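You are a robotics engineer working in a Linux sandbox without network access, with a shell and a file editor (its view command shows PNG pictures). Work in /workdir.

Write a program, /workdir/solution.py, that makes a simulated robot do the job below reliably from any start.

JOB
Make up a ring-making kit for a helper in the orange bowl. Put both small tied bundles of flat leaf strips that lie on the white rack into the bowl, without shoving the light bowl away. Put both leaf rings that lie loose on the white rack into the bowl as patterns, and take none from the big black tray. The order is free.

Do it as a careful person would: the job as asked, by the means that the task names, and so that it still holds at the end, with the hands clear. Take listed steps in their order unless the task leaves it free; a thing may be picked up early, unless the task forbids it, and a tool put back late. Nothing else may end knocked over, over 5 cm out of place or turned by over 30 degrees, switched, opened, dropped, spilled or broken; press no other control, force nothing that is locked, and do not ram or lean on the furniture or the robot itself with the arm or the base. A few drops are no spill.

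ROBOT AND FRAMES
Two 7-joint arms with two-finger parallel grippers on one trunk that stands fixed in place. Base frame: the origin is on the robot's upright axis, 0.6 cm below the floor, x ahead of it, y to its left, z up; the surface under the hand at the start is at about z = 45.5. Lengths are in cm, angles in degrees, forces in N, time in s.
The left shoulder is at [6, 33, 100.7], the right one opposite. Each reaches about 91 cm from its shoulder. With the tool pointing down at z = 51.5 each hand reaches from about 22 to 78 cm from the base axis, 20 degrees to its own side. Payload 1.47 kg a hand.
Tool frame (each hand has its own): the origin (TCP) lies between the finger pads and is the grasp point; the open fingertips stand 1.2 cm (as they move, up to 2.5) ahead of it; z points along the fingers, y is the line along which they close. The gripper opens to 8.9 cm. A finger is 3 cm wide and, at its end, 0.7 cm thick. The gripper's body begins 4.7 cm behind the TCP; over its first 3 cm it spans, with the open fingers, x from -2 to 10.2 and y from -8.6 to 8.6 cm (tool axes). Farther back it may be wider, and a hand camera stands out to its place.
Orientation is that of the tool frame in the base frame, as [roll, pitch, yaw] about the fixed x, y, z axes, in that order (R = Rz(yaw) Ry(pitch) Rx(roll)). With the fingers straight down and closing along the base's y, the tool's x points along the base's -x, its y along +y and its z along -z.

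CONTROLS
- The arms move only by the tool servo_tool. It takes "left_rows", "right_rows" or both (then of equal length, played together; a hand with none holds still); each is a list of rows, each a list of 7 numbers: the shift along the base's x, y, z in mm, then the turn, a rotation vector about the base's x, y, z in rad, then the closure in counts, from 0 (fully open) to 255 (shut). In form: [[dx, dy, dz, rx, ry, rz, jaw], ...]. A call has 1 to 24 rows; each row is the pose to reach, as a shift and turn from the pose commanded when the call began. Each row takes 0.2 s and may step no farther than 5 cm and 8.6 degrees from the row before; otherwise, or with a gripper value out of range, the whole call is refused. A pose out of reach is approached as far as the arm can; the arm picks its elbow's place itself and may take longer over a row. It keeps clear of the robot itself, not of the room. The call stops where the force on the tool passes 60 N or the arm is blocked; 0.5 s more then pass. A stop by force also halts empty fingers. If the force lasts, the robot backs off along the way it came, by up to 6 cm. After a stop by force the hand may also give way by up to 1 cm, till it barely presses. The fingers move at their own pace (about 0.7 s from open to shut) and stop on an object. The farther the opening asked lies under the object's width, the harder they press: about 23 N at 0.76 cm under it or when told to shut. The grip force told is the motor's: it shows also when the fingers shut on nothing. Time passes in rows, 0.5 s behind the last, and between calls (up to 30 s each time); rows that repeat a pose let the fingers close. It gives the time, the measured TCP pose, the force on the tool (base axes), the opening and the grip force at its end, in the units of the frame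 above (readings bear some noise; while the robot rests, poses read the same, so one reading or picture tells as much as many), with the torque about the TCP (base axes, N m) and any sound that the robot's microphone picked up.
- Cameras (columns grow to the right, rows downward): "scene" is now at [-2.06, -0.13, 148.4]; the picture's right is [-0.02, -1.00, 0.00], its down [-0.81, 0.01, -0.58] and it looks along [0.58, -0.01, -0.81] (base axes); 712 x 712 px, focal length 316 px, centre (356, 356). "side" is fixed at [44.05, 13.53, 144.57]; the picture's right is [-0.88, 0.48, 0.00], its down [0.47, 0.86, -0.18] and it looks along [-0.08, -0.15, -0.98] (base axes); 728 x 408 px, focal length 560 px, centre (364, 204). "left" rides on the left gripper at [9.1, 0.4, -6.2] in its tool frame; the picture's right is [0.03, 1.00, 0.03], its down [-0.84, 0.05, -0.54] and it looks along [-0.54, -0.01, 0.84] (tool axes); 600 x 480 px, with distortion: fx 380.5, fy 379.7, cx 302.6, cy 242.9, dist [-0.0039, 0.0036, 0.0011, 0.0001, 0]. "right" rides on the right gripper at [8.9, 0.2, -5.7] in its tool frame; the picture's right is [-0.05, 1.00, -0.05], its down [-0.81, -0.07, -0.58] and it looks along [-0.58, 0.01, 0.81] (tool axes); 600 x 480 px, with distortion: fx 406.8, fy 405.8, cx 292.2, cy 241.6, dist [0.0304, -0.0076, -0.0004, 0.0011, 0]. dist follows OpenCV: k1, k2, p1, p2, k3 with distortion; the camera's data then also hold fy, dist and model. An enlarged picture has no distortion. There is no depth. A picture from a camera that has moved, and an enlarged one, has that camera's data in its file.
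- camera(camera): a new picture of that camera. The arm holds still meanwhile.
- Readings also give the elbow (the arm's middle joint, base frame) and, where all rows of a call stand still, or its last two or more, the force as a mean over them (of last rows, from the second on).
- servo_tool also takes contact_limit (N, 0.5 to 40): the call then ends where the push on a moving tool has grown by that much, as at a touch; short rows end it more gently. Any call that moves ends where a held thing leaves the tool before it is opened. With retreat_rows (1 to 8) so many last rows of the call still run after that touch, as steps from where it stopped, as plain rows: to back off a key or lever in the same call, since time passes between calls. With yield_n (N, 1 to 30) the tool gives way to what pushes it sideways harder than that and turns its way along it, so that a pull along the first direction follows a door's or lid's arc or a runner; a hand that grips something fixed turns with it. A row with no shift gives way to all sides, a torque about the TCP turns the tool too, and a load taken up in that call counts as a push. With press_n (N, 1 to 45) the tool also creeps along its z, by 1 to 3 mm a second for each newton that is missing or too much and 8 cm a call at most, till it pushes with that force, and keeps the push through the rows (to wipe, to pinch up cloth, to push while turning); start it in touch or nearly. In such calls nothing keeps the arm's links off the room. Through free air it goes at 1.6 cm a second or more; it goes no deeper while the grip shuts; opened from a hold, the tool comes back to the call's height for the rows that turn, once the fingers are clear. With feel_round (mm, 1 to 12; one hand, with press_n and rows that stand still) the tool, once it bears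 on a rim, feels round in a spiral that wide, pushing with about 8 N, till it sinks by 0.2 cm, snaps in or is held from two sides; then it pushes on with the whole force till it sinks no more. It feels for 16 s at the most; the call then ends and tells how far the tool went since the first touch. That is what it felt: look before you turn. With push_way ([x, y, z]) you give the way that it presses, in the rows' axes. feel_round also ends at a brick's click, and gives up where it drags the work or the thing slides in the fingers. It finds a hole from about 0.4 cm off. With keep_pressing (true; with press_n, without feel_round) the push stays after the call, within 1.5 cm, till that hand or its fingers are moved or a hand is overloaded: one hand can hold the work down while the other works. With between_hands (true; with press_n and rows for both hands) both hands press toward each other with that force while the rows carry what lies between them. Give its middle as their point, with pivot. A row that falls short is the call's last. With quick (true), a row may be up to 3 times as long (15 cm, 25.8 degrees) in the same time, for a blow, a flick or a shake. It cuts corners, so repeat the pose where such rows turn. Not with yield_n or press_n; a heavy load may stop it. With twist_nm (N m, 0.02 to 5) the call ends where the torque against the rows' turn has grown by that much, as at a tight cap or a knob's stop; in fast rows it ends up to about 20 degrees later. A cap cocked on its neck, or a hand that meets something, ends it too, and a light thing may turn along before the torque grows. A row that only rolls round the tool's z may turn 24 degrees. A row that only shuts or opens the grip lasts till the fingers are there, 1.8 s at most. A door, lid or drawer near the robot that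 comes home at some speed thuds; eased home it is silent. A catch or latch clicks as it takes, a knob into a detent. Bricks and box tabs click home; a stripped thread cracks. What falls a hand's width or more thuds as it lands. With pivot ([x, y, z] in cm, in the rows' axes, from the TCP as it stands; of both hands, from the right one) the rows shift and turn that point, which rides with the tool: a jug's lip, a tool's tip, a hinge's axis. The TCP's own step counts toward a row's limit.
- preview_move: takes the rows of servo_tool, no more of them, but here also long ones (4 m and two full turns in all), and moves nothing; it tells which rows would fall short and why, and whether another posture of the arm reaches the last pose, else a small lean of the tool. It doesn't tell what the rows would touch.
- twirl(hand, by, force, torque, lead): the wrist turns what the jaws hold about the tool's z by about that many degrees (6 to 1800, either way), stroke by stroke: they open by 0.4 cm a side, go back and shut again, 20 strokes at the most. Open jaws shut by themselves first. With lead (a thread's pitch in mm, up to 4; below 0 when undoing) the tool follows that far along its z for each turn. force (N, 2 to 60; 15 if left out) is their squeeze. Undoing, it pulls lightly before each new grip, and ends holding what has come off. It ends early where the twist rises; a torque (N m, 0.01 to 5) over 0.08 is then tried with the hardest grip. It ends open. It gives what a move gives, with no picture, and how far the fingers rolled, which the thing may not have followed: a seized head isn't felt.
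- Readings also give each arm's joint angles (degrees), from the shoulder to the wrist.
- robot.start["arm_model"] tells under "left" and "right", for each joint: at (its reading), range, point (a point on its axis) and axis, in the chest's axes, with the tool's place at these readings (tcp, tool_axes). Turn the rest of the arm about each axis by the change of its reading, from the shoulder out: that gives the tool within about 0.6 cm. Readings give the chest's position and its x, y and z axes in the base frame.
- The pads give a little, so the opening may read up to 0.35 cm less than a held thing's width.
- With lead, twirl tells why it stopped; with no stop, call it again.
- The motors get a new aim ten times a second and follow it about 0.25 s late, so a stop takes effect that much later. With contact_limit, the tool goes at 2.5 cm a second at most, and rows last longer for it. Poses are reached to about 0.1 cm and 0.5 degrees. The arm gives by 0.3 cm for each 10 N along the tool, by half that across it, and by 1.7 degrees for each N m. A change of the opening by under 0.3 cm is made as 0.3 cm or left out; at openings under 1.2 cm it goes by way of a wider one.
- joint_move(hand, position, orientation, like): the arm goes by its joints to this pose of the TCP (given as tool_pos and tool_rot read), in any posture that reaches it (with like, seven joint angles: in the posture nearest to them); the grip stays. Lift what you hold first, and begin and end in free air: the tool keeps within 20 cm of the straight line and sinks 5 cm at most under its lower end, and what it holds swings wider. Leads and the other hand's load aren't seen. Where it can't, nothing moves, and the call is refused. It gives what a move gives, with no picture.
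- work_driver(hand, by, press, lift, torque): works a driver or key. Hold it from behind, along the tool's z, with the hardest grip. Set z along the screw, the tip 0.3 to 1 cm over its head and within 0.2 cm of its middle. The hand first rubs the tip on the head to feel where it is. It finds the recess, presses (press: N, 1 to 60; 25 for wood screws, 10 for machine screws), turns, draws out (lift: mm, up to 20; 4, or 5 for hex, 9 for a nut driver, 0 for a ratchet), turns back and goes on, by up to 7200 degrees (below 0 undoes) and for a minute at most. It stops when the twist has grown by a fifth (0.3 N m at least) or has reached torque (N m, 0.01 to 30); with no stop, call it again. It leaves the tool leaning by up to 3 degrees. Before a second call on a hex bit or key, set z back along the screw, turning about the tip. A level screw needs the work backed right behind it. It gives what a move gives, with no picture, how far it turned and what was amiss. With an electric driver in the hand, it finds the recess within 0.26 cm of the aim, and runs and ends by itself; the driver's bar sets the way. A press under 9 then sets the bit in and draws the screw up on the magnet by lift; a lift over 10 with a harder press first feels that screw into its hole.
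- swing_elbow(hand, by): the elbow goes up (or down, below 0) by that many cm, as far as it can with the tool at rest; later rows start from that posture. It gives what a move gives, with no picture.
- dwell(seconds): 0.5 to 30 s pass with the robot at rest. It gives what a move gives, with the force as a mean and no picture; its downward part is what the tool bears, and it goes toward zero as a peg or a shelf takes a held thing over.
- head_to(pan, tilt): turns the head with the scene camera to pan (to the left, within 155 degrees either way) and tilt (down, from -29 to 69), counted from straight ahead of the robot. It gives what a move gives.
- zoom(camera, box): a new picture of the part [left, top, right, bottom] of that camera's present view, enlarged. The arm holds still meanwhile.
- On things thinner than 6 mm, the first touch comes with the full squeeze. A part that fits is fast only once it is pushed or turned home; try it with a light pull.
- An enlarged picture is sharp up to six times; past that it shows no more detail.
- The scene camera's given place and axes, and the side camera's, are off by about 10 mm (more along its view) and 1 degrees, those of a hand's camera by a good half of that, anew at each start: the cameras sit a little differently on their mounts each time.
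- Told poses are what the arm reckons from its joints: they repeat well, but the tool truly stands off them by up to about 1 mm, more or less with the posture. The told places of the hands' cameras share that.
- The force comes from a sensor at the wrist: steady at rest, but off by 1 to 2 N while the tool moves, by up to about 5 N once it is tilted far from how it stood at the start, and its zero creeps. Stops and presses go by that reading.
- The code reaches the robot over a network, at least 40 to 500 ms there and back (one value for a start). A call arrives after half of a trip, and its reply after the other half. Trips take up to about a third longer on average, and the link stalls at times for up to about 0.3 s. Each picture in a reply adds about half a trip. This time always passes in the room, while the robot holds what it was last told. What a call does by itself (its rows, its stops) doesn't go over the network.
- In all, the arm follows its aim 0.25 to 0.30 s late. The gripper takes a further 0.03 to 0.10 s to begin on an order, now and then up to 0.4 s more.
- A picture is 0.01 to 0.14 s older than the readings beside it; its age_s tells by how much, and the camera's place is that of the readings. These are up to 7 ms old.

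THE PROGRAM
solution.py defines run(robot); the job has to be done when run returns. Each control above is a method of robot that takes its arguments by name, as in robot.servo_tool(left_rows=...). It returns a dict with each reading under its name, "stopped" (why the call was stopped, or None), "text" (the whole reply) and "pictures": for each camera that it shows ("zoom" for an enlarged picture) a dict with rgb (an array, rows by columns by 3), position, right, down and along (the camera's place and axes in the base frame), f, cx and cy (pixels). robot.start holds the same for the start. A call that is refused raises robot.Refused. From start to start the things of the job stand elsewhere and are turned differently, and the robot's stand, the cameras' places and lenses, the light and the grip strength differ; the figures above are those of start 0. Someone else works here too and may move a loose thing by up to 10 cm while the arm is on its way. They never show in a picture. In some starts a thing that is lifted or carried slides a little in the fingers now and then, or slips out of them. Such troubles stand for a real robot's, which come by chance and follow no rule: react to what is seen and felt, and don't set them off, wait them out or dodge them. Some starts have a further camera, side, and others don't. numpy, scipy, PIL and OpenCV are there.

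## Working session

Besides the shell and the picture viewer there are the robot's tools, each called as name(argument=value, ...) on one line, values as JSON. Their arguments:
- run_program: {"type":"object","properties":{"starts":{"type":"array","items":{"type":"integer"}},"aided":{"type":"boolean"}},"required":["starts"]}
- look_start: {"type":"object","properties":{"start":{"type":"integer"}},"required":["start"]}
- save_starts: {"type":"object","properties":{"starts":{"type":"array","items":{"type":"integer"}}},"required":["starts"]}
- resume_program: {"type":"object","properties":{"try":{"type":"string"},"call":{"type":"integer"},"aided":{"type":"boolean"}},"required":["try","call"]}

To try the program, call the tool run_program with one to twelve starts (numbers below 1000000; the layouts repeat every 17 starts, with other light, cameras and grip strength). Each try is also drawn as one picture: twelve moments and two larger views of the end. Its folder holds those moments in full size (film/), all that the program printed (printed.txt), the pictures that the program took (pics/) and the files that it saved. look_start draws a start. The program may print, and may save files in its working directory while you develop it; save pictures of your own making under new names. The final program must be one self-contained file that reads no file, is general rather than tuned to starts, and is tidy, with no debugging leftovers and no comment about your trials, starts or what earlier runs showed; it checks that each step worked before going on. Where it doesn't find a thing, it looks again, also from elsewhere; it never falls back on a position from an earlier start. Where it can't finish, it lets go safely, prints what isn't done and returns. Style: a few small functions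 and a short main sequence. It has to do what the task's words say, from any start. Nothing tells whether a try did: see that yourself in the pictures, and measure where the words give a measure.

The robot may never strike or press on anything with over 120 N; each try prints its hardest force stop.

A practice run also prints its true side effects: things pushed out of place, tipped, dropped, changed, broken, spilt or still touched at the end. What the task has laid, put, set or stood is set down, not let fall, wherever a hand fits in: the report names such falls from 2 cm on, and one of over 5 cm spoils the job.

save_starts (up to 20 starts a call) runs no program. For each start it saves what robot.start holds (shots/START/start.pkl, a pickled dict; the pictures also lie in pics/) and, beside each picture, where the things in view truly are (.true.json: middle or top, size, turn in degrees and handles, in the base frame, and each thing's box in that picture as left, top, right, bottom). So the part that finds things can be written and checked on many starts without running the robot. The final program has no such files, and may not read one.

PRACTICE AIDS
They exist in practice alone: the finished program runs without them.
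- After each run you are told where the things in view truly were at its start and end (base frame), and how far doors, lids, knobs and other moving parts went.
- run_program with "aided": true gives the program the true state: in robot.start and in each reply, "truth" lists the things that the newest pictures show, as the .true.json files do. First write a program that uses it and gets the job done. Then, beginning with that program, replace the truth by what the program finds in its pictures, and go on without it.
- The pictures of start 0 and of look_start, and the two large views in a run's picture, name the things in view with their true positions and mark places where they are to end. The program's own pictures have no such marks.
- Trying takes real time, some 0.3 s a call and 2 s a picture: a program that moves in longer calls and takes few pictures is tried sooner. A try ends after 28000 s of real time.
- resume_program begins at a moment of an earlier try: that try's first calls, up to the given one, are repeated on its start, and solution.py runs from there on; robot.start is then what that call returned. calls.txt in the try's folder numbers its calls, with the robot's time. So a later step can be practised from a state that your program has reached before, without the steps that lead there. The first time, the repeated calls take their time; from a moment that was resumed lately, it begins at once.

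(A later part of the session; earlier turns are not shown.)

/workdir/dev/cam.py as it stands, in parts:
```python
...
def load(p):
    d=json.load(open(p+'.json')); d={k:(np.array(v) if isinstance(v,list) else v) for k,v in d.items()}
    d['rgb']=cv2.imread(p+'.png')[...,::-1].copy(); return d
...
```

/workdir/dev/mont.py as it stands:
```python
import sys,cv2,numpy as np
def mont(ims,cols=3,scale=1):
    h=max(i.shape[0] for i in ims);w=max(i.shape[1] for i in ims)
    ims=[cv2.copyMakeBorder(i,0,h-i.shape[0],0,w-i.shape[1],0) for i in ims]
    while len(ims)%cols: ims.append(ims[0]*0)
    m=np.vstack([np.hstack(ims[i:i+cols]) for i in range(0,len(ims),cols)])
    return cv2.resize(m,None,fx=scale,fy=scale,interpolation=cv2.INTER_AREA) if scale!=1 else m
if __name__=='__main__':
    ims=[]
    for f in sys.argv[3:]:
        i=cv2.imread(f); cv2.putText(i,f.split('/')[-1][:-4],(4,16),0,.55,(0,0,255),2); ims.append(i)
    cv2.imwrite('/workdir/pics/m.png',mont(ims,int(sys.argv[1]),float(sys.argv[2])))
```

run_program(starts=[1,2,3,4,5,7,11,13,15,16], aided=true)

```text
start 1: the program ran to its end; ended at 28 s after 24 calls; force stops 0; side effects: none; picture: runs/010_start1/film.png
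truly, at the start (base frame, cm): fresh strip bundle middle [34.7, -7.4, 45.5], turned -10.0 degrees; orange bowl middle [34.5, 14.7, 47.3], turned -70.0 degrees; fresh strip bundle middle [40.8, 0.2, 45.5], turned 7.0 degrees; leaf ring middle [50.5, -7.3, 46.1], turned -87.0 degrees; leaf ring middle [64.6, -7.3, 46.1], turned -89.0 degrees; leaf strip middle [60.9, 20.0, 55.7], turned -119.0 degrees; leaf strip middle [64.1, 26.9, 55.8], turned -83.0 degrees; leaf strip middle [64.3, 30.3, 56.1], turned -110.0 degrees; leaf strip middle [64.0, 28.5, 55.6], turned -66.0 degrees; leaf strip middle [60.5, 32.7, 55.3], turned -85.0 degrees; leaf strip middle [64.2, 20.1, 56.0], turned -68.0 degrees; leaf strip middle [57.5, 22.2, 53.0], turned -87.0 degrees; leaf strip middle [58.1, 30.9, 53.0], turned -80.0 degrees; leaf strip middle [65.8, 31.2, 55.5], turned -26.0 degrees; leaf strip middle [69.9, 28.4, 57.3], turned -119.0 degrees; leaf strip middle [67.5, 21.9, 55.8], turned -101.0 degrees
truly, at the end (base frame, cm): fresh strip bundle middle [34.7, -7.4, 45.5], turned -10.0 degrees; orange bowl middle [34.5, 14.7, 47.3], turned -70.0 degrees; fresh strip bundle middle [40.8, 0.2, 45.5], turned 7.0 degrees; leaf ring middle [50.5, -7.3, 46.1], turned -87.0 degrees; leaf ring middle [64.6, -7.3, 46.1], turned -89.0 degrees; leaf ring middle [66.1, -28.0, 53.0], turned 85.0 degrees; leaf ring middle [53.2, -25.6, 50.0], turned -156.0 degrees; leaf ring middle [52.1, -19.5, 49.4], turned 90.0 degrees; leaf ring middle [67.4, -22.8, 50.2], turned 55.0 degrees; leaf ring middle [64.7, -25.8, 49.8], turned -119.0 degrees; leaf ring middle [44.5, -22.3, 51.7], turned 174.0 degrees; leaf ring middle [57.7, -30.8, 50.3], turned -122.0 degrees; leaf ring middle [63.8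, -20.0, 48.4], turned 27.0 degrees; leaf ring middle [48.3, -25.0, 49.9], turned 43.0 degrees; leaf ring middle [53.6, -34.3, 52.6], turned -5.0 degrees; leaf ring middle [52.3, -30.2, 50.2], turned 122.0 degrees

start 2: the program ran to its end; ended at 35 s after 24 calls; force stops 0; side effects: none; picture: runs/010_start2/film.png
truly, at the start (base frame, cm): fresh strip bundle middle [37.8, -11.3, 44.9], turned 6.0 degrees; orange bowl middle [38.8, 11.8, 46.7], turned -100.0 degrees; fresh strip bundle middle [50.6, -2.5, 44.9], turned 1.0 degrees; leaf ring middle [54.0, -10.8, 45.2], turned -73.0 degrees; leaf ring middle [68.3, -8.7, 45.3], turned -89.0 degrees; leaf ring middle [48.8, -23.3, 50.8], turned 174.0 degrees; leaf ring middle [43.8, -28.7, 52.2], turned 6.0 degrees; leaf strip middle [64.5, 16.7, 55.2], turned -119.0 degrees; leaf strip middle [67.8, 16.7, 55.5], turned -68.0 degrees; leaf ring middle [52.5, -25.9, 49.1], turned 43.0 degrees; leaf ring middle [43.8, -23.9, 49.8], turned 67.0 degrees; leaf strip middle [69.9, 15.5, 54.8], turned -168.0 degrees; leaf strip middle [72.1, 14.8, 55.6], turned -128.0 degrees; leaf ring middle [46.9, -26.1, 48.7], turned 23.0 degrees; leaf strip middle [73.0, 11.9, 55.9], turned -138.0 degrees; leaf ring middle [57.3, -26.5, 49.1], turned -155.0 degrees
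truly, at the end (base frame, cm): fresh strip bundle middle [37.8, -11.3, 44.9], turned 6.0 degrees; orange bowl middle [38.8, 11.8, 46.7], turned -100.0 degrees; fresh strip bundle middle [50.6, -2.5, 44.9], turned 1.0 degrees; leaf ring middle [54.0, -10.8, 45.2], turned -73.0 degrees; leaf ring middle [68.3, -8.7, 45.3], turned -89.0 degrees; leaf ring middle [69.8, -28.8, 52.0], turned 85.0 degrees; leaf ring middle [57.3, -26.5, 49.1], turned -155.0 degrees; leaf ring middle [56.2, -20.5, 48.5], turned 91.0 degrees; leaf ring middle [57.7, -35.0, 51.6], turned -5.0 degrees; leaf ring middle [61.7, -31.5, 49.4], turned -122.0 degrees; leaf ring middle [68.4, -26.6, 48.9], turned -119.0 degrees; leaf ring middle [71.0, -23.7, 49.3], turned 55.0 degrees; leaf ring middle [56.5, -31.0, 49.3], turned 123.0 degrees; leaf ring middle [48.8, -23.3, 50.8], turned 174.0 degrees; leaf ring middle [52.5, -25.9, 49.1], turned 43.0 degrees; leaf ring middle [64.3, -27.6, 47.5], turned -155.0 degrees

start 3: the program ran to its end; ended at 29 s after 24 calls; force stops 0; side effects: none; picture: runs/010_start3/film.png
truly, at the start (base frame, cm): fresh strip bundle middle [37.9, -1.5, 44.7], turned 174.0 degrees; orange bowl middle [35.8, 21.9, 46.5], turned -72.0 degrees; fresh strip bundle middle [35.1, 6.5, 44.7], turned 3.0 degrees; leaf ring middle [53.1, 2.7, 45.1], turned -82.0 degrees; leaf ring middle [65.1, 1.0, 45.1], turned -87.0 degrees; leaf strip middle [60.8, 26.4, 55.0], turned -118.0 degrees; leaf strip middle [57.2, 28.6, 52.3], turned -86.0 degrees; leaf ring middle [55.1, -25.5, 51.4], turned -4.0 degrees; leaf ring middle [41.1, -19.5, 52.0], turned 7.0 degrees; leaf ring middle [46.0, -14.0, 50.6], turned 175.0 degrees; leaf ring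 middle [47.3, -25.8, 51.0], turned 172.0 degrees; leaf strip middle [64.1, 26.5, 55.3], turned -67.0 degrees; leaf ring middle [39.7, -26.7, 52.8], turned -159.0 degrees; leaf ring middle [53.8, -21.6, 49.1], turned 124.0 degrees; leaf ring middle [49.7, -16.5, 48.9], turned 44.0 degrees; leaf ring middle [54.5, -17.0, 49.0], turned -154.0 degrees
truly, at the end (base frame, cm): fresh strip bundle middle [37.9, -1.5, 44.7], turned 174.0 degrees; orange bowl middle [35.8, 21.9, 46.5], turned -72.0 degrees; fresh strip bundle middle [35.1, 6.5, 44.7], turned 3.0 degrees; leaf ring middle [53.1, 2.7, 45.1], turned -82.0 degrees; leaf ring middle [65.1, 1.0, 45.1], turned -87.0 degrees; leaf ring middle [67.1, -19.1, 51.8], turned 86.0 degrees; leaf ring middle [53.2, -11.1, 48.3], turned 92.0 degrees; leaf ring middle [68.2, -14.0, 49.1], turned 57.0 degrees; leaf ring middle [64.7, -11.3, 47.4], turned 28.0 degrees; leaf ring middle [54.5, -17.0, 49.0], turned -154.0 degrees; leaf ring middle [65.7, -16.9, 48.7], turned -118.0 degrees; leaf ring middle [74.4, -11.8, 49.9], turned 144.0 degrees; leaf ring middle [70.7, -10.9, 47.7], turned -45.0 degrees; leaf ring middle [46.0, -14.0, 50.6], turned 175.0 degrees; leaf ring middle [59.5, -11.7, 45.3], turned 176.0 degrees; leaf ring middle [72.0, -15.7, 49.0], turned -142.0 degrees

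start 4: the program ran to its end; ended at 38 s after 24 calls; force stops 0; side effects: none; picture: runs/010_start4/film.png
truly, at the start (base frame, cm): fresh strip bundle middle [41.5, -8.6, 41.3], turned -4.0 degrees; orange bowl middle [39.5, 11.3, 43.0], turned -106.0 degrees; fresh strip bundle middle [40.4, -2.3, 41.3], turned -9.0 degrees; leaf ring middle [54.6, -9.1, 41.6], turned -106.0 degrees; leaf ring middle [67.9, -11.8, 41.7], turned -93.0 degrees; leaf ring middle [32.6, -28.8, 48.6], turned -143.0 degrees; leaf ring middle [43.8, -28.7, 48.0], turned 2.0 degrees; leaf ring middle [42.0, -35.2, 48.8], turned -164.0 degrees; leaf ring middle [44.1, -24.2, 45.9], turned 62.0 degrees; leaf ring middle [37.7, -25.7, 45.3], turned -154.0 degrees; leaf ring middle [41.2, -31.0, 45.8], turned -150.0 degrees; leaf ring middle [48.8, -24.0, 46.7], turned 170.0 degrees; leaf ring middle [42.0, -27.5, 44.6], turned 28.0 degrees; leaf ring middle [35.7, -31.2, 45.2], turned -5.0 degrees; leaf ring middle [32.4, -26.5, 45.0], turned -22.0 degrees; leaf ring middle [32.2, -30.6, 45.3], turned -169.0 degrees
truly, at the end (base frame, cm): fresh strip bundle middle [41.5, -8.6, 41.3], turned -4.0 degrees; orange bowl middle [39.5, 11.3, 43.0], turned -106.0 degrees; fresh strip bundle middle [40.4, -2.3, 41.3], turned -9.0 degrees; leaf ring middle [54.6, -9.1, 41.6], turned -106.0 degrees; leaf ring middle [67.9, -11.8, 41.7], turned -93.0 degrees; leaf ring middle [67.8, -30.5, 47.9], turned 81.0 degrees; leaf ring middle [69.3, -25.9, 45.4], turned 51.0 degrees; leaf ring middle [56.4, -27.5, 45.2], turned -160.0 degrees; leaf ring middle [66.7, -28.4, 45.0], turned -123.0 degrees; leaf ring middle [55.8, -22.0, 44.6], turned 86.0 degrees; leaf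 ring middle [60.1, -32.4, 45.5], turned -126.0 degrees; leaf ring middle [66.3, -23.1, 43.8], turned 23.0 degrees; leaf ring middle [56.2, -35.4, 47.5], turned -9.0 degrees; leaf ring middle [66.5, -32.7, 45.4], turned 75.0 degrees; leaf ring middle [62.9, -29.0, 43.7], turned -160.0 degrees; leaf ring middle [55.3, -31.6, 45.3], turned 118.0 degrees

start 5: the program ran to its end; ended at 29 s after 24 calls; force stops 0; side effects: none; picture: runs/010_start5/film.png
truly, at the start (base frame, cm): fresh strip bundle middle [36.6, -8.7, 39.2], turned -5.0 degrees; orange bowl middle [36.2, 13.0, 40.9], turned -80.0 degrees; fresh strip bundle middle [35.9, -0.5, 39.2], turned 176.0 degrees; leaf ring middle [48.3, -5.8, 39.5], turned -81.0 degrees; leaf ring middle [62.9, -6.0, 39.6], turned -92.0 degrees; leaf ring middle [45.1, -18.8, 44.5], turned 173.0 degrees; leaf ring middle [40.6, -23.6, 45.7], turned 5.0 degrees; leaf ring middle [48.4, -21.2, 43.0], turned 42.0 degrees; leaf ring middle [52.8, -29.4, 45.2], turned -6.0 degrees; leaf ring middle [52.6, -21.8, 43.0], turned -156.0 degrees; leaf ring middle [45.9, -29.3, 44.8], turned 169.0 degrees; leaf ring middle [51.7, -16.5, 42.5], turned 90.0 degrees; leaf ring middle [51.8, -25.8, 43.2], turned 121.0 degrees; leaf ring middle [40.7, -19.3, 43.6], turned 66.0 degrees; leaf ring middle [43.4, -21.3, 42.7], turned 22.0 degrees; leaf ring middle [39.2, -29.9, 46.5], turned -161.0 degrees
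truly, at the end (base frame, cm): fresh strip bundle middle [36.6, -8.7, 39.2], turned -5.0 degrees; orange bowl middle [36.2, 13.0, 40.9], turned -80.0 degrees; fresh strip bundle middle [35.9, -0.5, 39.2], turned 176.0 degrees; leaf ring middle [48.3, -5.8, 39.5], turned -81.0 degrees; leaf ring middle [62.9, -6.0, 39.6], turned -92.0 degrees; leaf ring middle [63.6, -24.1, 45.6], turned 84.0 degrees; leaf ring middle [52.8, -29.4, 45.2], turned -6.0 degrees; leaf ring middle [56.4, -26.3, 43.3], turned -123.0 degrees; leaf ring middle [62.5, -22.1, 42.8], turned -120.0 degrees; leaf ring middle [62.6, -26.2, 43.2], turned 79.0 degrees; leaf ring middle [64.9, -19.6, 43.2], turned 54.0 degrees; leaf ring middle [52.6, -21.8, 43.0], turned -156.0 degrees; leaf ring middle [58.3, -34.3, 45.8], turned -11.0 degrees; leaf ring middle [51.8, -25.8, 43.2], turned 121.0 degrees; leaf ring middle [58.9, -22.9, 41.6], turned -157.0 degrees; leaf ring middle [66.7, -26.8, 43.2], turned -135.0 degrees

start 7: the program ran to its end; ended at 29 s after 24 calls; force stops 0; side effects: none; picture: runs/010_start7/film.png
truly, at the start (base frame, cm): fresh strip bundle middle [37.1, -0.3, 43.9], turned 21.0 degrees; orange bowl middle [34.7, 23.0, 45.6], turned -91.0 degrees; fresh strip bundle middle [35.2, 6.5, 43.9], turned 17.0 degrees; leaf ring middle [53.3, 0.7, 44.3], turned -85.0 degrees; leaf ring middle [65.4, 2.7, 44.4], turned -86.0 degrees; leaf ring middle [42.3, -18.0, 51.1], turned 9.0 degrees; leaf ring middle [47.0, -12.4, 49.7], turned 177.0 degrees; leaf ring middle [42.1, -13.2, 48.8], turned 69.0 degrees; leaf ring middle [45.2, -15.3, 47.8], turned 26.0 degrees; leaf ring middle [41.2, -25.1, 52.0], turned -157.0 degrees; leaf ring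 middle [50.7, -14.8, 48.1], turned 46.0 degrees; leaf ring middle [43.3, -9.9, 46.8], turned -114.0 degrees; leaf strip middle [60.6, 27.5, 53.6], turned -116.0 degrees; leaf ring middle [40.2, -17.0, 47.5], turned 35.0 degrees; leaf strip middle [59.7, 40.0, 53.3], turned -82.0 degrees; leaf ring middle [47.9, -10.3, 46.6], turned -132.0 degrees
truly, at the end (base frame, cm): fresh strip bundle middle [37.1, -0.3, 43.9], turned 21.0 degrees; orange bowl middle [34.7, 23.0, 45.6], turned -91.0 degrees; fresh strip bundle middle [35.2, 6.5, 43.9], turned 17.0 degrees; leaf ring middle [53.3, 0.7, 44.3], turned -85.0 degrees; leaf ring middle [65.4, 2.7, 44.4], turned -86.0 degrees; leaf ring middle [54.1, -9.4, 47.5], turned 93.0 degrees; leaf ring middle [67.8, -16.9, 51.0], turned 88.0 degrees; leaf ring middle [65.3, -9.3, 46.6], turned 30.0 degrees; leaf ring middle [68.8, -11.9, 48.3], turned 58.0 degrees; leaf ring middle [55.4, -15.2, 48.2], turned -153.0 degrees; leaf ring middle [47.0, -12.4, 49.7], turned 177.0 degrees; leaf ring middle [66.4, -14.8, 47.9], turned -116.0 degrees; leaf ring middle [50.7, -14.8, 48.1], turned 46.0 degrees; leaf ring middle [60.2, -9.9, 44.6], turned 177.0 degrees; leaf ring middle [71.2, -8.8, 46.9], turned -44.0 degrees; leaf ring middle [74.8, -9.6, 49.0], turned 146.0 degrees

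start 11: the program ran to its end; ended at 29 s after 24 calls; force stops 0; side effects: none; picture: runs/010_start11/film.png
truly, at the start (base frame, cm): fresh strip bundle middle [35.5, -7.1, 44.2], turned -6.0 degrees; orange bowl middle [37.8, 17.6, 45.9], turned -90.0 degrees; fresh strip bundle middle [43.7, 1.4, 44.2], turned -15.0 degrees; leaf ring middle [51.8, -8.1, 44.6], turned -82.0 degrees; leaf ring middle [64.8, -7.7, 44.7], turned -95.0 degrees; leaf ring middle [44.0, -20.0, 50.1], turned 168.0 degrees; leaf ring middle [52.0, -24.1, 48.5], turned -162.0 degrees; leaf ring middle [47.3, -23.0, 48.5], turned 37.0 degrees; leaf ring middle [51.5, -32.5, 51.0], turned -11.0 degrees; leaf ring middle [51.5, -18.1, 47.9], turned 84.0 degrees; leaf ring middle [38.4, -24.8, 51.5], turned 0.0 degrees; leaf ring middle [50.7, -28.4, 48.7], turned 116.0 degrees; leaf ring middle [55.8, -29.5, 48.8], turned -128.0 degrees; leaf ring middle [64.1, -27.7, 51.4], turned 79.0 degrees; leaf ring middle [43.8, -31.8, 50.6], turned 164.0 degrees; leaf ring middle [41.7, -22.6, 48.1], turned 17.0 degrees
truly, at the end (base frame, cm): fresh strip bundle middle [35.5, -7.1, 44.2], turned -6.0 degrees; orange bowl middle [37.8, 17.6, 45.9], turned -90.0 degrees; fresh strip bundle middle [43.7, 1.4, 44.2], turned -15.0 degrees; leaf ring middle [51.8, -8.1, 44.6], turned -82.0 degrees; leaf ring middle [64.8, -7.7, 44.7], turned -95.0 degrees; leaf ring middle [64.1, -27.7, 51.4], turned 79.0 degrees; leaf ring middle [65.9, -22.8, 48.7], turned 49.0 degrees; leaf ring middle [62.7, -19.7, 47.0], turned 21.0 degrees; leaf ring middle [63.0, -25.4, 48.3], turned -125.0 degrees; leaf ring middle [72.2, -21.5, 49.4], turned 137.0 degrees; leaf ring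 middle [51.5, -18.1, 47.9], turned 84.0 degrees; leaf ring middle [68.7, -20.1, 47.3], turned -53.0 degrees; leaf ring middle [52.0, -24.1, 48.5], turned -162.0 degrees; leaf ring middle [69.4, -25.0, 48.6], turned -150.0 degrees; leaf ring middle [58.8, -25.9, 46.9], turned -162.0 degrees; leaf ring middle [62.7, -30.0, 48.7], turned 73.0 degrees

start 13: the program ran to its end; ended at 27 s after 24 calls; force stops 0; side effects: none; picture: runs/010_start13/film.png
truly, at the start (base frame, cm): fresh strip bundle middle [30.6, -14.1, 46.0], turned 8.0 degrees; orange bowl middle [34.2, 8.8, 47.9], turned -101.0 degrees; fresh strip bundle middle [38.4, -5.0, 46.0], turned -176.0 degrees; leaf ring middle [50.0, -14.1, 46.4], turned -76.0 degrees; leaf ring middle [63.5, -16.0, 46.4], turned -94.0 degrees; leaf ring middle [36.5, -34.0, 53.5], turned 1.0 degrees; leaf strip middle [65.5, 10.2, 56.9], turned -73.0 degrees; leaf strip middle [62.2, 10.5, 56.6], turned -125.0 degrees; leaf strip middle [66.1, 17.8, 56.8], turned -88.0 degrees; leaf strip middle [72.2, 12.8, 58.1], turned -123.0 degrees; leaf strip middle [71.9, 17.9, 58.3], turned -124.0 degrees; leaf strip middle [69.1, 11.9, 56.8], turned -107.0 degrees; leaf strip middle [66.1, 19.4, 56.6], turned -72.0 degrees; leaf strip middle [66.6, 21.2, 57.1], turned -115.0 degrees; leaf ring middle [34.4, -41.2, 54.3], turned -165.0 degrees; leaf ring middle [42.2, -29.0, 52.0], turned 169.0 degrees
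truly, at the end (base frame, cm): fresh strip bundle middle [30.6, -14.1, 46.0], turned 8.0 degrees; orange bowl middle [34.2, 8.8, 47.9], turned -101.0 degrees; fresh strip bundle middle [38.4, -5.0, 46.0], turned -176.0 degrees; leaf ring middle [50.0, -14.1, 46.4], turned -76.0 degrees; leaf ring middle [63.5, -16.0, 46.4], turned -94.0 degrees; leaf ring middle [63.1, -36.7, 53.3], turned 80.0 degrees; leaf ring middle [50.0, -26.9, 49.7], turned 85.0 degrees; leaf ring middle [64.9, -31.6, 50.6], turned 50.0 degrees; leaf ring middle [50.5, -33.1, 50.4], turned -161.0 degrees; leaf ring middle [61.6, -28.4, 48.8], turned 22.0 degrees; leaf ring middle [62.0, -34.3, 50.1], turned -124.0 degrees; leaf ring middle [42.2, -29.0, 52.0], turned 169.0 degrees; leaf ring middle [54.6, -38.6, 50.7], turned -127.0 degrees; leaf ring middle [57.7, -34.9, 48.7], turned -161.0 degrees; leaf ring middle [45.7, -32.0, 50.3], turned 38.0 degrees; leaf ring middle [56.3, -28.2, 46.6], turned 169.0 degrees

start 15: the program ran to its end; ended at 33 s after 24 calls; force stops 0; side effects: none; picture: runs/010_start15/film.png
truly, at the start (base frame, cm): fresh strip bundle middle [36.7, -14.4, 46.1], turned -16.0 degrees; orange bowl middle [40.3, 7.0, 47.9], turned -81.0 degrees; fresh strip bundle middle [37.0, -6.4, 46.1], turned 1.0 degrees; leaf ring middle [52.9, -15.5, 46.6], turned -93.0 degrees; leaf ring middle [67.2, -18.4, 46.6], turned -96.0 degrees; leaf strip middle [66.9, 8.0, 56.4], turned -127.0 degrees; leaf strip middle [70.2, 7.6, 56.8], turned -75.0 degrees; leaf strip middle [72.3, 6.2, 56.0], turned -175.0 degrees; leaf strip middle [74.4, 5.2, 56.8], turned -135.0 degrees; leaf strip middle [73.8, 9.1, 56.6], turned -109.0 degrees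; leaf strip middle [74.8, 2.0, 57.1], turned -145.0 degrees; leaf strip middle [71.1, 14.8, 56.6], turned -90.0 degrees; leaf strip middle [74.0, 6.7, 56.2], turned -81.0 degrees; leaf strip middle [77.0, 10.0, 57.9], turned -125.0 degrees; leaf strip middle [63.6, 10.7, 53.7], turned -95.0 degrees; leaf strip middle [71.1, 16.4, 56.4], turned -74.0 degrees
truly, at the end (base frame, cm): fresh strip bundle middle [36.7, -14.4, 46.1], turned -16.0 degrees; orange bowl middle [40.3, 7.0, 47.9], turned -81.0 degrees; fresh strip bundle middle [37.0, -6.4, 46.1], turned 1.0 degrees; leaf ring middle [52.9, -15.5, 46.6], turned -93.0 degrees; leaf ring middle [67.2, -18.4, 46.6], turned -96.0 degrees; leaf ring middle [66.1, -38.8, 53.4], turned 78.0 degrees; leaf ring middle [68.0, -33.8, 50.7], turned 48.0 degrees; leaf ring middle [64.9, -30.6, 48.9], turned 20.0 degrees; leaf ring middle [65.0, -36.4, 50.2], turned -126.0 degrees; leaf ring middle [53.4, -28.6, 49.9], turned 83.0 degrees; leaf ring middle [74.6, -32.6, 51.4], turned 136.0 degrees; leaf ring middle [53.7, -34.8, 50.5], turned -163.0 degrees; leaf ring middle [71.0, -31.1, 49.2], turned -54.0 degrees; leaf ring middle [71.6, -36.1, 50.6], turned -151.0 degrees; leaf ring middle [60.8, -36.8, 48.8], turned -163.0 degrees; leaf ring middle [64.6, -41.1, 50.7], turned 72.0 degrees

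start 16: the program ran to its end; ended at 29 s after 24 calls; force stops 0; side effects: none; picture: runs/010_start16/film.png
truly, at the start (base frame, cm): fresh strip bundle middle [34.7, -10.9, 45.8], turned -5.0 degrees; orange bowl middle [35.3, 12.7, 47.6], turned -101.0 degrees; fresh strip bundle middle [47.3, -5.5, 45.8], turned 4.0 degrees; leaf ring middle [51.2, -13.5, 46.2], turned -110.0 degrees; leaf ring middle [65.0, -10.5, 46.3], turned -91.0 degrees; leaf ring middle [39.6, -29.9, 53.3], turned 4.0 degrees; leaf ring middle [37.8, -37.0, 54.2], turned -162.0 degrees; leaf ring middle [45.5, -36.5, 52.3], turned 168.0 degrees; leaf ring middle [53.4, -36.7, 52.7], turned -7.0 degrees; leaf ring middle [44.8, -24.6, 51.9], turned 172.0 degrees; leaf ring middle [48.5, -41.6, 51.9], turned 180.0 degrees; leaf ring middle [49.4, -38.0, 50.7], turned 172.0 degrees; leaf strip middle [58.6, 17.8, 53.1], turned -89.0 degrees; leaf ring middle [52.3, -32.6, 50.4], turned 120.0 degrees; leaf strip middle [59.2, 13.6, 53.2], turned -99.0 degrees; leaf ring middle [48.4, -27.3, 50.1], turned 41.0 degrees
truly, at the end (base frame, cm): fresh strip bundle middle [34.7, -10.9, 45.8], turned -5.0 degrees; orange bowl middle [35.3, 12.7, 47.6], turned -101.0 degrees; fresh strip bundle middle [47.3, -5.5, 45.8], turned 4.0 degrees; leaf ring middle [51.2, -13.5, 46.2], turned -110.0 degrees; leaf ring middle [65.0, -10.5, 46.3], turned -91.0 degrees; leaf ring middle [65.8, -30.9, 53.1], turned 83.0 degrees; leaf ring middle [52.3, -22.0, 49.6], turned 89.0 degrees; leaf ring middle [53.2, -28.1, 50.2], turned -158.0 degrees; leaf ring middle [67.3, -25.8, 50.4], turned 53.0 degrees; leaf ring middle [64.5, -28.6, 50.0], turned -121.0 degrees;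 leaf ring middle [63.8, -22.9, 48.7], turned 25.0 degrees; leaf ring middle [44.8, -24.6, 51.9], turned 172.0 degrees; leaf ring middle [57.5, -33.3, 50.5], turned -124.0 degrees; leaf ring middle [48.4, -27.3, 50.1], turned 41.0 degrees; leaf ring middle [60.4, -29.5, 48.6], turned -157.0 degrees; leaf ring middle [53.4, -36.7, 52.7], turned -7.0 degrees
```

```bash
cd /workdir; python3 dev/mont.py 4 0.75 $(for d in runs/009* runs/010*; do ls $d/pics/*{left,right}.png | grep -v 000_ | sort | sed -n 6p; done | head -12)
```

```text
(no output)
```

View /workdir/pics/m.png

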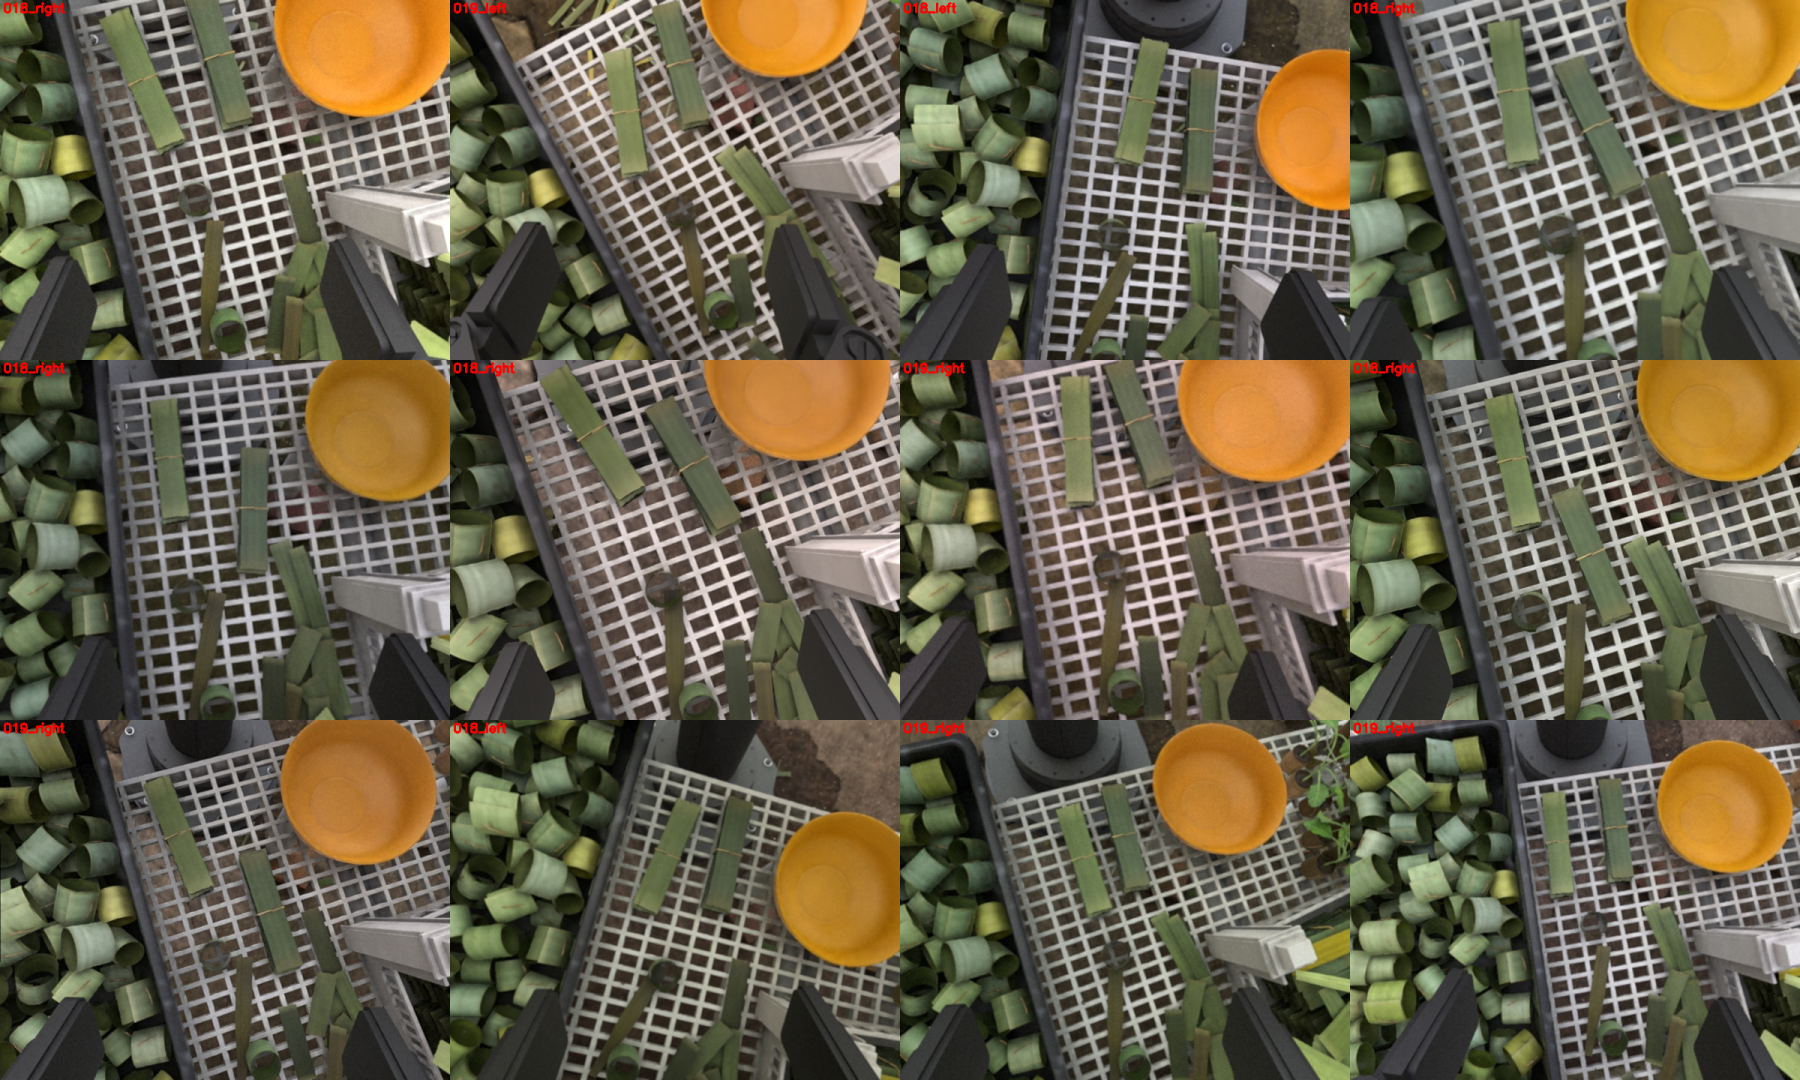

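```bash
cd /workdir; ls -l --time-style=full-iso runs/*/calls.txt dev/collect.py | awk '{print $6,$7,$9}' | cut -c1-19,30-; cat > dev/vis.py <<'E'
import itertools
import cv2
import numpy as np
from scipy import ndimage
from scipy.optimize import least_squares
from scipy.spatial.transform import Rotation as Rot

def tip_lead(width):
    return np.interp(width, [0, 2, 3.7, 5.4, 6.8, 8.9], [2.45, 2.5, 2.4, 2.2, 1.9, 1.2])

class View:
    """A picture without lens distortion, with the pose of its camera."""
    def __init__(self, picture, tool=None):
        self.K = np.array([[picture['f'], 0, picture['cx']], [0, picture.get('fy', picture['f']), picture['cy']], [0, 0, 1.0]])
        self.rgb = np.ascontiguousarray(picture['rgb'], np.uint8)
        self.valid = np.ones(self.rgb.shape[:2], np.uint8)
        if 'dist' in picture:
            self.rgb = cv2.undistort(self.rgb, self.K, np.array(picture['dist'], float))
            self.valid = cv2.undistort(self.valid * 255, self.K, np.array(picture['dist'], float)) // 255
        self.told = (np.array(picture['position'], float), Rot.from_matrix(np.array([picture[k] for k in ('right', 'down', 'along')]).T))
        self.remount(np.zeros(6))
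        if tool is not None:
            pos, rot, width = tool
            for s in (-1, 1):
                lead = tip_lead(width)
                pts = [[x, s * (width / 2 + y), lead - h] for x in (-2.4, 2.4) for y, h in ((-1, -1), (1.9, -1), (2.3, 3.5), (4, 5), (-1, 5))]
                cv2.fillConvexPoly(self.valid, cv2.convexHull(self.project(pos + np.array(pts) @ rot.T).astype(np.int32)), 0)
    def remount(self, error):
        self.eye = self.told[0] + self.told[1].apply(error[:3])
        self.R = (self.told[1] * Rot.from_rotvec(error[3:6], degrees=True)).as_matrix()
    def project(self, points):
        p = (points - self.eye) @ self.R @ self.K.T
        return p[..., :2] / np.maximum(p[..., 2:], 0.3)
    def rays(self, pixels):
        r = np.c_[pixels, np.ones(len(pixels))] @ np.linalg.inv(self.K).T @ self.R.T
        return r / np.linalg.norm(r, axis=1, keepdims=True)

def mount_error(views):
    sift = cv2.SIFT_create(2500, contrastThreshold=0.015)
    found = [sift.detectAndCompute(cv2.cvtColor(v.rgb, cv2.COLOR_RGB2GRAY), v.valid) for v in views]
    pairs = []
    for i, j in itertools.combinations(range(len(views)), 2):
        if np.linalg.norm(views[i].eye - views[j].eye) > 28: continue
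        good = [m for m, n in cv2.BFMatcher().knnMatch(found[i][1], found[j][1], k=2) if m.distance < 0.75 * n.distance]
        if good:
            pairs.append((views[i], np.array([found[i][0][m.queryIdx].pt for m in good]), views[j], np.array([found[j][0][m.trainIdx].pt for m in good])))
    def misses(error):
        for v in views: v.remount(error)
        out = []
        for a, pa, b, pb in pairs:
            normal = np.cross(a.rays(pa), b.eye - a.eye)
            out.append(400 * np.sum(normal * b.rays(pb), 1) / np.linalg.norm(normal, axis=1))
        return np.concatenate(out + [error * 0.5])
    error = np.zeros(6)
    for scale in (8, 3, 1):
        error = least_squares(misses, error, loss='cauchy', f_scale=scale).x
    r = misses(error)
    print('matches', len(r), 'in', (abs(r) < 1.5).sum(), 'rms', np.round(np.std(r[abs(r) < 3]), 2), np.round(error, 2), end=' ')
    return error
E
cat > dev/data.py <<'E'
import pickle,glob,numpy as np
from scipy.spatial.transform import Rotation as Rot
RUNS=sorted(glob.glob('/workdir/runs/009*/out.pkl')+glob.glob('/workdir/runs/010*/out.pkl'),key=lambda f:int(f.split('start')[1].split('/')[0]))
def get(f,View):
    o=pickle.load(open(f,'rb')); s=o['side']; V=[]; th={}
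    for r in o['views']:
        q=r['reading']
        V.append(View(r['pictures'][s],(np.array(q[s+'_tool_pos']),Rot.from_euler('xyz',q[s+'_tool_rot'],degrees=True).as_matrix(),q[s+'_opening'])))
        for t in r['truth']: th[(t['name'],tuple(np.round(t['centre'])))]=t
    T=list(th.values())
    bowl=[t for t in T if 'bowl' in t['name']][0]
    z=bowl['foot_top_z'][0]
    return V,dict(bowl=bowl,z=z,bundles=[t for t in T if 'fresh' in t['name']],rings=[t for t in T if t['name']=='leaf ring' and t['tilt']<8 and abs(t['foot_top_z'][0]-z)<.2],all=T,n=f.split('start')[1].split('/')[0],o=o)
E
cd dev; cat > t1.py <<'E'
from vis import *; from data import *; import time
def ortho(v,im,c,z,res=.15,n=400):
    M=np.array([[res,0,c[0]-n*res/2-v.eye[0]],[0,res,c[1]-n*res/2-v.eye[1]],[0,0,z-v.eye[2]]])
    return cv2.warpPerspective(im,v.K@v.R.T@M,(n,n),flags=cv2.INTER_LINEAR|cv2.WARP_INVERSE_MAP)
for f in RUNS:
    V,T=get(f,View); t=time.time(); print(T['n'],end=' '); mount_error(V)
    c=np.mean([b['centre'] for b in T['bundles']+T['rings']],0)
    sc=[];zs=np.arange(-1.5,1.5,.05)+T['z']
    W=[(v.rgb.min(2)>np.percentile(v.rgb.min(2),98)*.55).astype(np.float32)-.4 for v in V]
    W=[(w-cv2.GaussianBlur(w,(0,0),10))*v.valid for w,v in zip(W,V)]
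    for z in zs: sc.append((sum(ortho(v,w,c,z,.15,200) for v,w in zip(V,W))**2).mean())
    # bowl fit
    P=[]
    for v in V:
        h=cv2.cvtColor(cv2.GaussianBlur(v.rgb,(0,0),1),cv2.COLOR_RGB2HSV)
        m=((h[...,0]>5)&(h[...,0]<26)&(h[...,1]>130)&(h[...,2]>80)).astype(np.uint8)
        cs=cv2.findContours(m,0,1)[0]
        if not cs: continue
        k=max(cs,key=cv2.contourArea)
        if cv2.contourArea(k)<8000 or np.linalg.norm(v.eye[:2]-T['bowl']['centre'][:2])>22: continue
        k=k[:,0]; ok=cv2.erode(v.valid,np.ones((7,7)),borderValue=0)[k[:,1],k[:,0]]>0
        P.append((v.eye,v.rays(k[ok])))
    def res(p): return np.concatenate([np.linalg.norm((e+r*((p[2]-e[2])/r[:,2:]))[:,:2]-p[:2],axis=1)-p[3] for e,r in P])
    p=least_squares(res,[*T['bowl']['centre'],9.5],loss='cauchy',f_scale=.2).x
    print('dz %.2f'%(zs[np.argmax(sc)]-T['z']),'bowl',np.round(p-[*T['bowl']['centre'][:2],T['bowl']['foot_top_z'][1],T['bowl']['size'][0]/2],2),'t %.1f'%(time.time()-t))
E
python3 t1.py
```

```text
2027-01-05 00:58:54 dev/collect.py
1970-01-01 00:00:00 runs/004_start0/calls.txt
1970-01-01 00:00:00 runs/005_start0/calls.txt
1970-01-01 00:00:00 runs/006_start0/calls.txt
1970-01-01 00:00:00 runs/007_start0/calls.txt
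1970-01-01 00:00:00 runs/008_start0/calls.txt
1970-01-01 00:00:00 runs/008_start10/calls.txt
1970-01-01 00:00:00 runs/008_start8/calls.txt
1970-01-01 00:00:00 runs/009_start0/calls.txt
1970-01-01 00:00:00 runs/009_start10/calls.txt
1970-01-01 00:00:00 runs/009_start8/calls.txt
1970-01-01 00:00:00 runs/010_start1/calls.txt
1970-01-01 00:00:00 runs/010_start11/calls.txt
1970-01-01 00:00:00 runs/010_start13/calls.txt
1970-01-01 00:00:00 runs/010_start15/calls.txt
1970-01-01 00:00:00 runs/010_start16/calls.txt
1970-01-01 00:00:00 runs/010_start2/calls.txt
1970-01-01 00:00:00 runs/010_start3/calls.txt
1970-01-01 00:00:00 runs/010_start4/calls.txt
1970-01-01 00:00:00 runs/010_start5/calls.txt
1970-01-01 00:00:00 runs/010_start7/calls.txt
0 matches 5195 in 2475 rms 0.74 [ 0.24 -0.1  -1.05 -0.15  0.1  -0.51] dz 0.05 bowl [ 0.04  0.   -0.1   0.04] t 2.7
1 matches 4460 in 2093 rms 0.76 [ 0.2  -0.26  0.84 -0.28  0.12 -0.39] dz -0.05 bowl [ 0.02 -0.04 -0.23  0.02] t 2.0
2 matches 4441 in 1979 rms 0.79 [ 0.06 -0.22  0.53  0.64 -0.57  0.26] dz 0.00 bowl [ 0.11 -0.08 -0.06 -0.06] t 2.7
3 matches 5146 in 2778 rms 0.76 [ 0.16  0.25 -0.46  0.05 -0.27  0.02] dz 0.10 bowl [-0.1  -0.05  0.04  0.03] t 2.2
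4 matches 4484 in 2251 rms 0.81 [ 0.49  0.04  0.02 -0.25  0.03  0.34] dz -0.05 bowl [ 0.03  0.07 -0.13 -0.  ] t 2.6
5 matches 5013 in 2791 rms 0.75 [-0.55  0.03  0.    0.03 -0.06  0.24] dz -0.15 bowl [ 0.03  0.01 -0.12 -0.02] t 2.5
7 matches 5550 in 2518 rms 0.79 [ 0.29  0.69 -1.02 -0.17 -0.14 -1.11] dz 0.05 bowl [-0.19 -0.02 -0.05  0.05] t 2.7
8 matches 4780 in 2338 rms 0.78 [-0.34  0.09 -0.2  -0.64 -0.59 -0.22] dz -0.15 bowl [-0.06  0.05 -0.17  0.04] t 2.5
10 matches 6188 in 3723 rms 0.6 [ 0.33  0.53 -1.27 -0.07 -0.04 -0.55] dz -0.05 bowl [-0.03  0.03 -0.02  0.  ] t 2.5
11 matches 4889 in 2425 rms 0.7 [-0.53  0.07  0.14  0.09 -0.02 -0.82] dz -0.05 bowl [-0.05 -0.04 -0.12 -0.02] t 2.3
13 matches 5081 in 2280 rms 0.74 [-0.12 -0.04 -0.07  0.02 -0.15  0.78] dz -0.25 bowl [-0.08 -0.02 -0.27 -0.05] t 2.7
15 matches 5506 in 2730 rms 0.71 [ 0.29 -0.07  0.2   0.1   0.08 -0.26] dz -0.10 bowl [ 0.07  0.03 -0.11  0.04] t 2.6
16 matches 5653 in 2256 rms 0.77 [-0.48  0.61 -1.19  0.31 -0.63  0.72] dz 0.00 bowl [ 0.05 -0.02 -0.12 -0.01] t 2.7
```

```bash
cd /workdir/dev; cat >> vis.py <<'E'

def plane_map(view, z):
    """Homography from (x, y) on the level plane z to the view's pixels."""
    return view.K @ view.R.T @ np.array([[1, 0, -view.eye[0]], [0, 1, -view.eye[1]], [0, 0, z - view.eye[2]]])

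def point_cloud(views, floor, shrink=0.5, win=5):
    S = np.array([[shrink, 0, (shrink - 1) / 2], [0, shrink, (shrink - 1) / 2], [0, 0, 1]])
    small = lambda im: cv2.resize(im.astype(np.float32), None, fx=shrink, fy=shrink, interpolation=cv2.INTER_AREA)
    grey = [np.log(small(v.rgb.mean(2)) + 25) for v in views]
    valid = [small(v.valid) for v in views]
    size = grey[0].shape[::-1]
    mean = lambda im: cv2.blur(im, (win, win))
    levels = floor + 38 - 1 / np.linspace(1 / 39.5, 1 / 18, 130)
    pixels = np.mgrid[:size[1], :size[0]][::-1].reshape(2, -1).T
    heights, clouds = [], []
    for i, ref in enumerate(views):
        near = np.argsort([np.linalg.norm(v.eye - ref.eye) for v in views])[1:6]
        m = mean(grey[i]); var = mean(grey[i] ** 2) - m ** 2
        best, height = np.full(m.shape, -1, np.float32), np.zeros(m.shape, np.float32)
        for z in levels:
            back = np.linalg.inv(S @ plane_map(ref, z))
            first = second = np.full(m.shape, -1, np.float32)
            for j in near:
                H = S @ plane_map(views[j], z) @ back
                g, ok = (cv2.warpPerspective(im, H, size, flags=cv2.INTER_LINEAR | cv2.WARP_INVERSE_MAP) for im in (grey[j], valid[j]))
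                mg = mean(g)
                ncc = 2 * (mean(g * grey[i]) - m * mg) / (var + mean(g * g) - mg * mg + 1e-4) * (mean(ok) > 0.99)
                first, second = np.maximum(first, ncc), np.maximum(second, np.minimum(first, ncc))
            score = mean(first + second) / 2 + (0.15 if abs(z - floor) < 0.4 else 0)
            height[score > best] = z; best = np.maximum(best, score)
        height[(best < 0.6) | (mean(valid[i]) < .99)] = np.nan
        rays = ref.rays((pixels - S[0, 2]) / shrink)
        pts = ref.eye + rays * ((height.ravel() - ref.eye[2]) / rays[:, 2])[:, None]
        heights.append(height); clouds.append(pts[np.isfinite(pts[:, 2])])
    points = np.concatenate(clouds)
    votes = sum(abs(ndimage.map_coordinates(h, (v.project(points) * shrink + S[0, 2]).T[::-1], order=0) - points[:, 2]) < 0.45 for v, h in zip(views, heights))
    return points, votes
E
cat > t2.py <<'E'
from vis import *; from data import *; import time,sys; from mont import mont
ims=[]
for f in [RUNS[i] for i in (0,2,8,11)]:
    V,T=get(f,View); mount_error(V); t=time.time()
    P,vt=point_cloud(V,T['z']); print(len(P),time.time()-t)
    c=np.mean([b['centre'] for b in T['bundles']+T['rings']+[T['bowl']]*2],0)
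    for k in (2,3,4):
        p=P[vt>=k]; ij=((p[:,:2]-c[:2]+36)/.4).astype(int); ok=((ij>=0)&(ij<180)).all(1)
        H=np.full((180,180),-9.); np.maximum.at(H,(179-ij[ok,0],179-ij[ok,1]),p[ok,2]-T['z'])
        im=cv2.applyColorMap(np.clip((H+1)*17,0,255).astype(np.uint8),cv2.COLORMAP_TURBO); im[H<-5]=0
        ims.append(cv2.resize(im,None,fx=2.5,fy=2.5,interpolation=0))
cv2.imwrite('../pics/m.png',mont(ims))
E
python3 t2.py
```

```text
matches 5195 in 2475 rms 0.74 [ 0.24 -0.1  -1.05 -0.15  0.1  -0.51] 312628 9.918895959854126
matches 4441 in 1979 rms 0.79 [ 0.06 -0.22  0.53  0.64 -0.57  0.26] 298146 10.167405366897583
matches 6188 in 3723 rms 0.6 [ 0.33  0.53 -1.27 -0.07 -0.04 -0.55] 333757 9.939158201217651
matches 5506 in 2730 rms 0.71 [ 0.29 -0.07  0.2   0.1   0.08 -0.26] 317160 9.60954236984253
```

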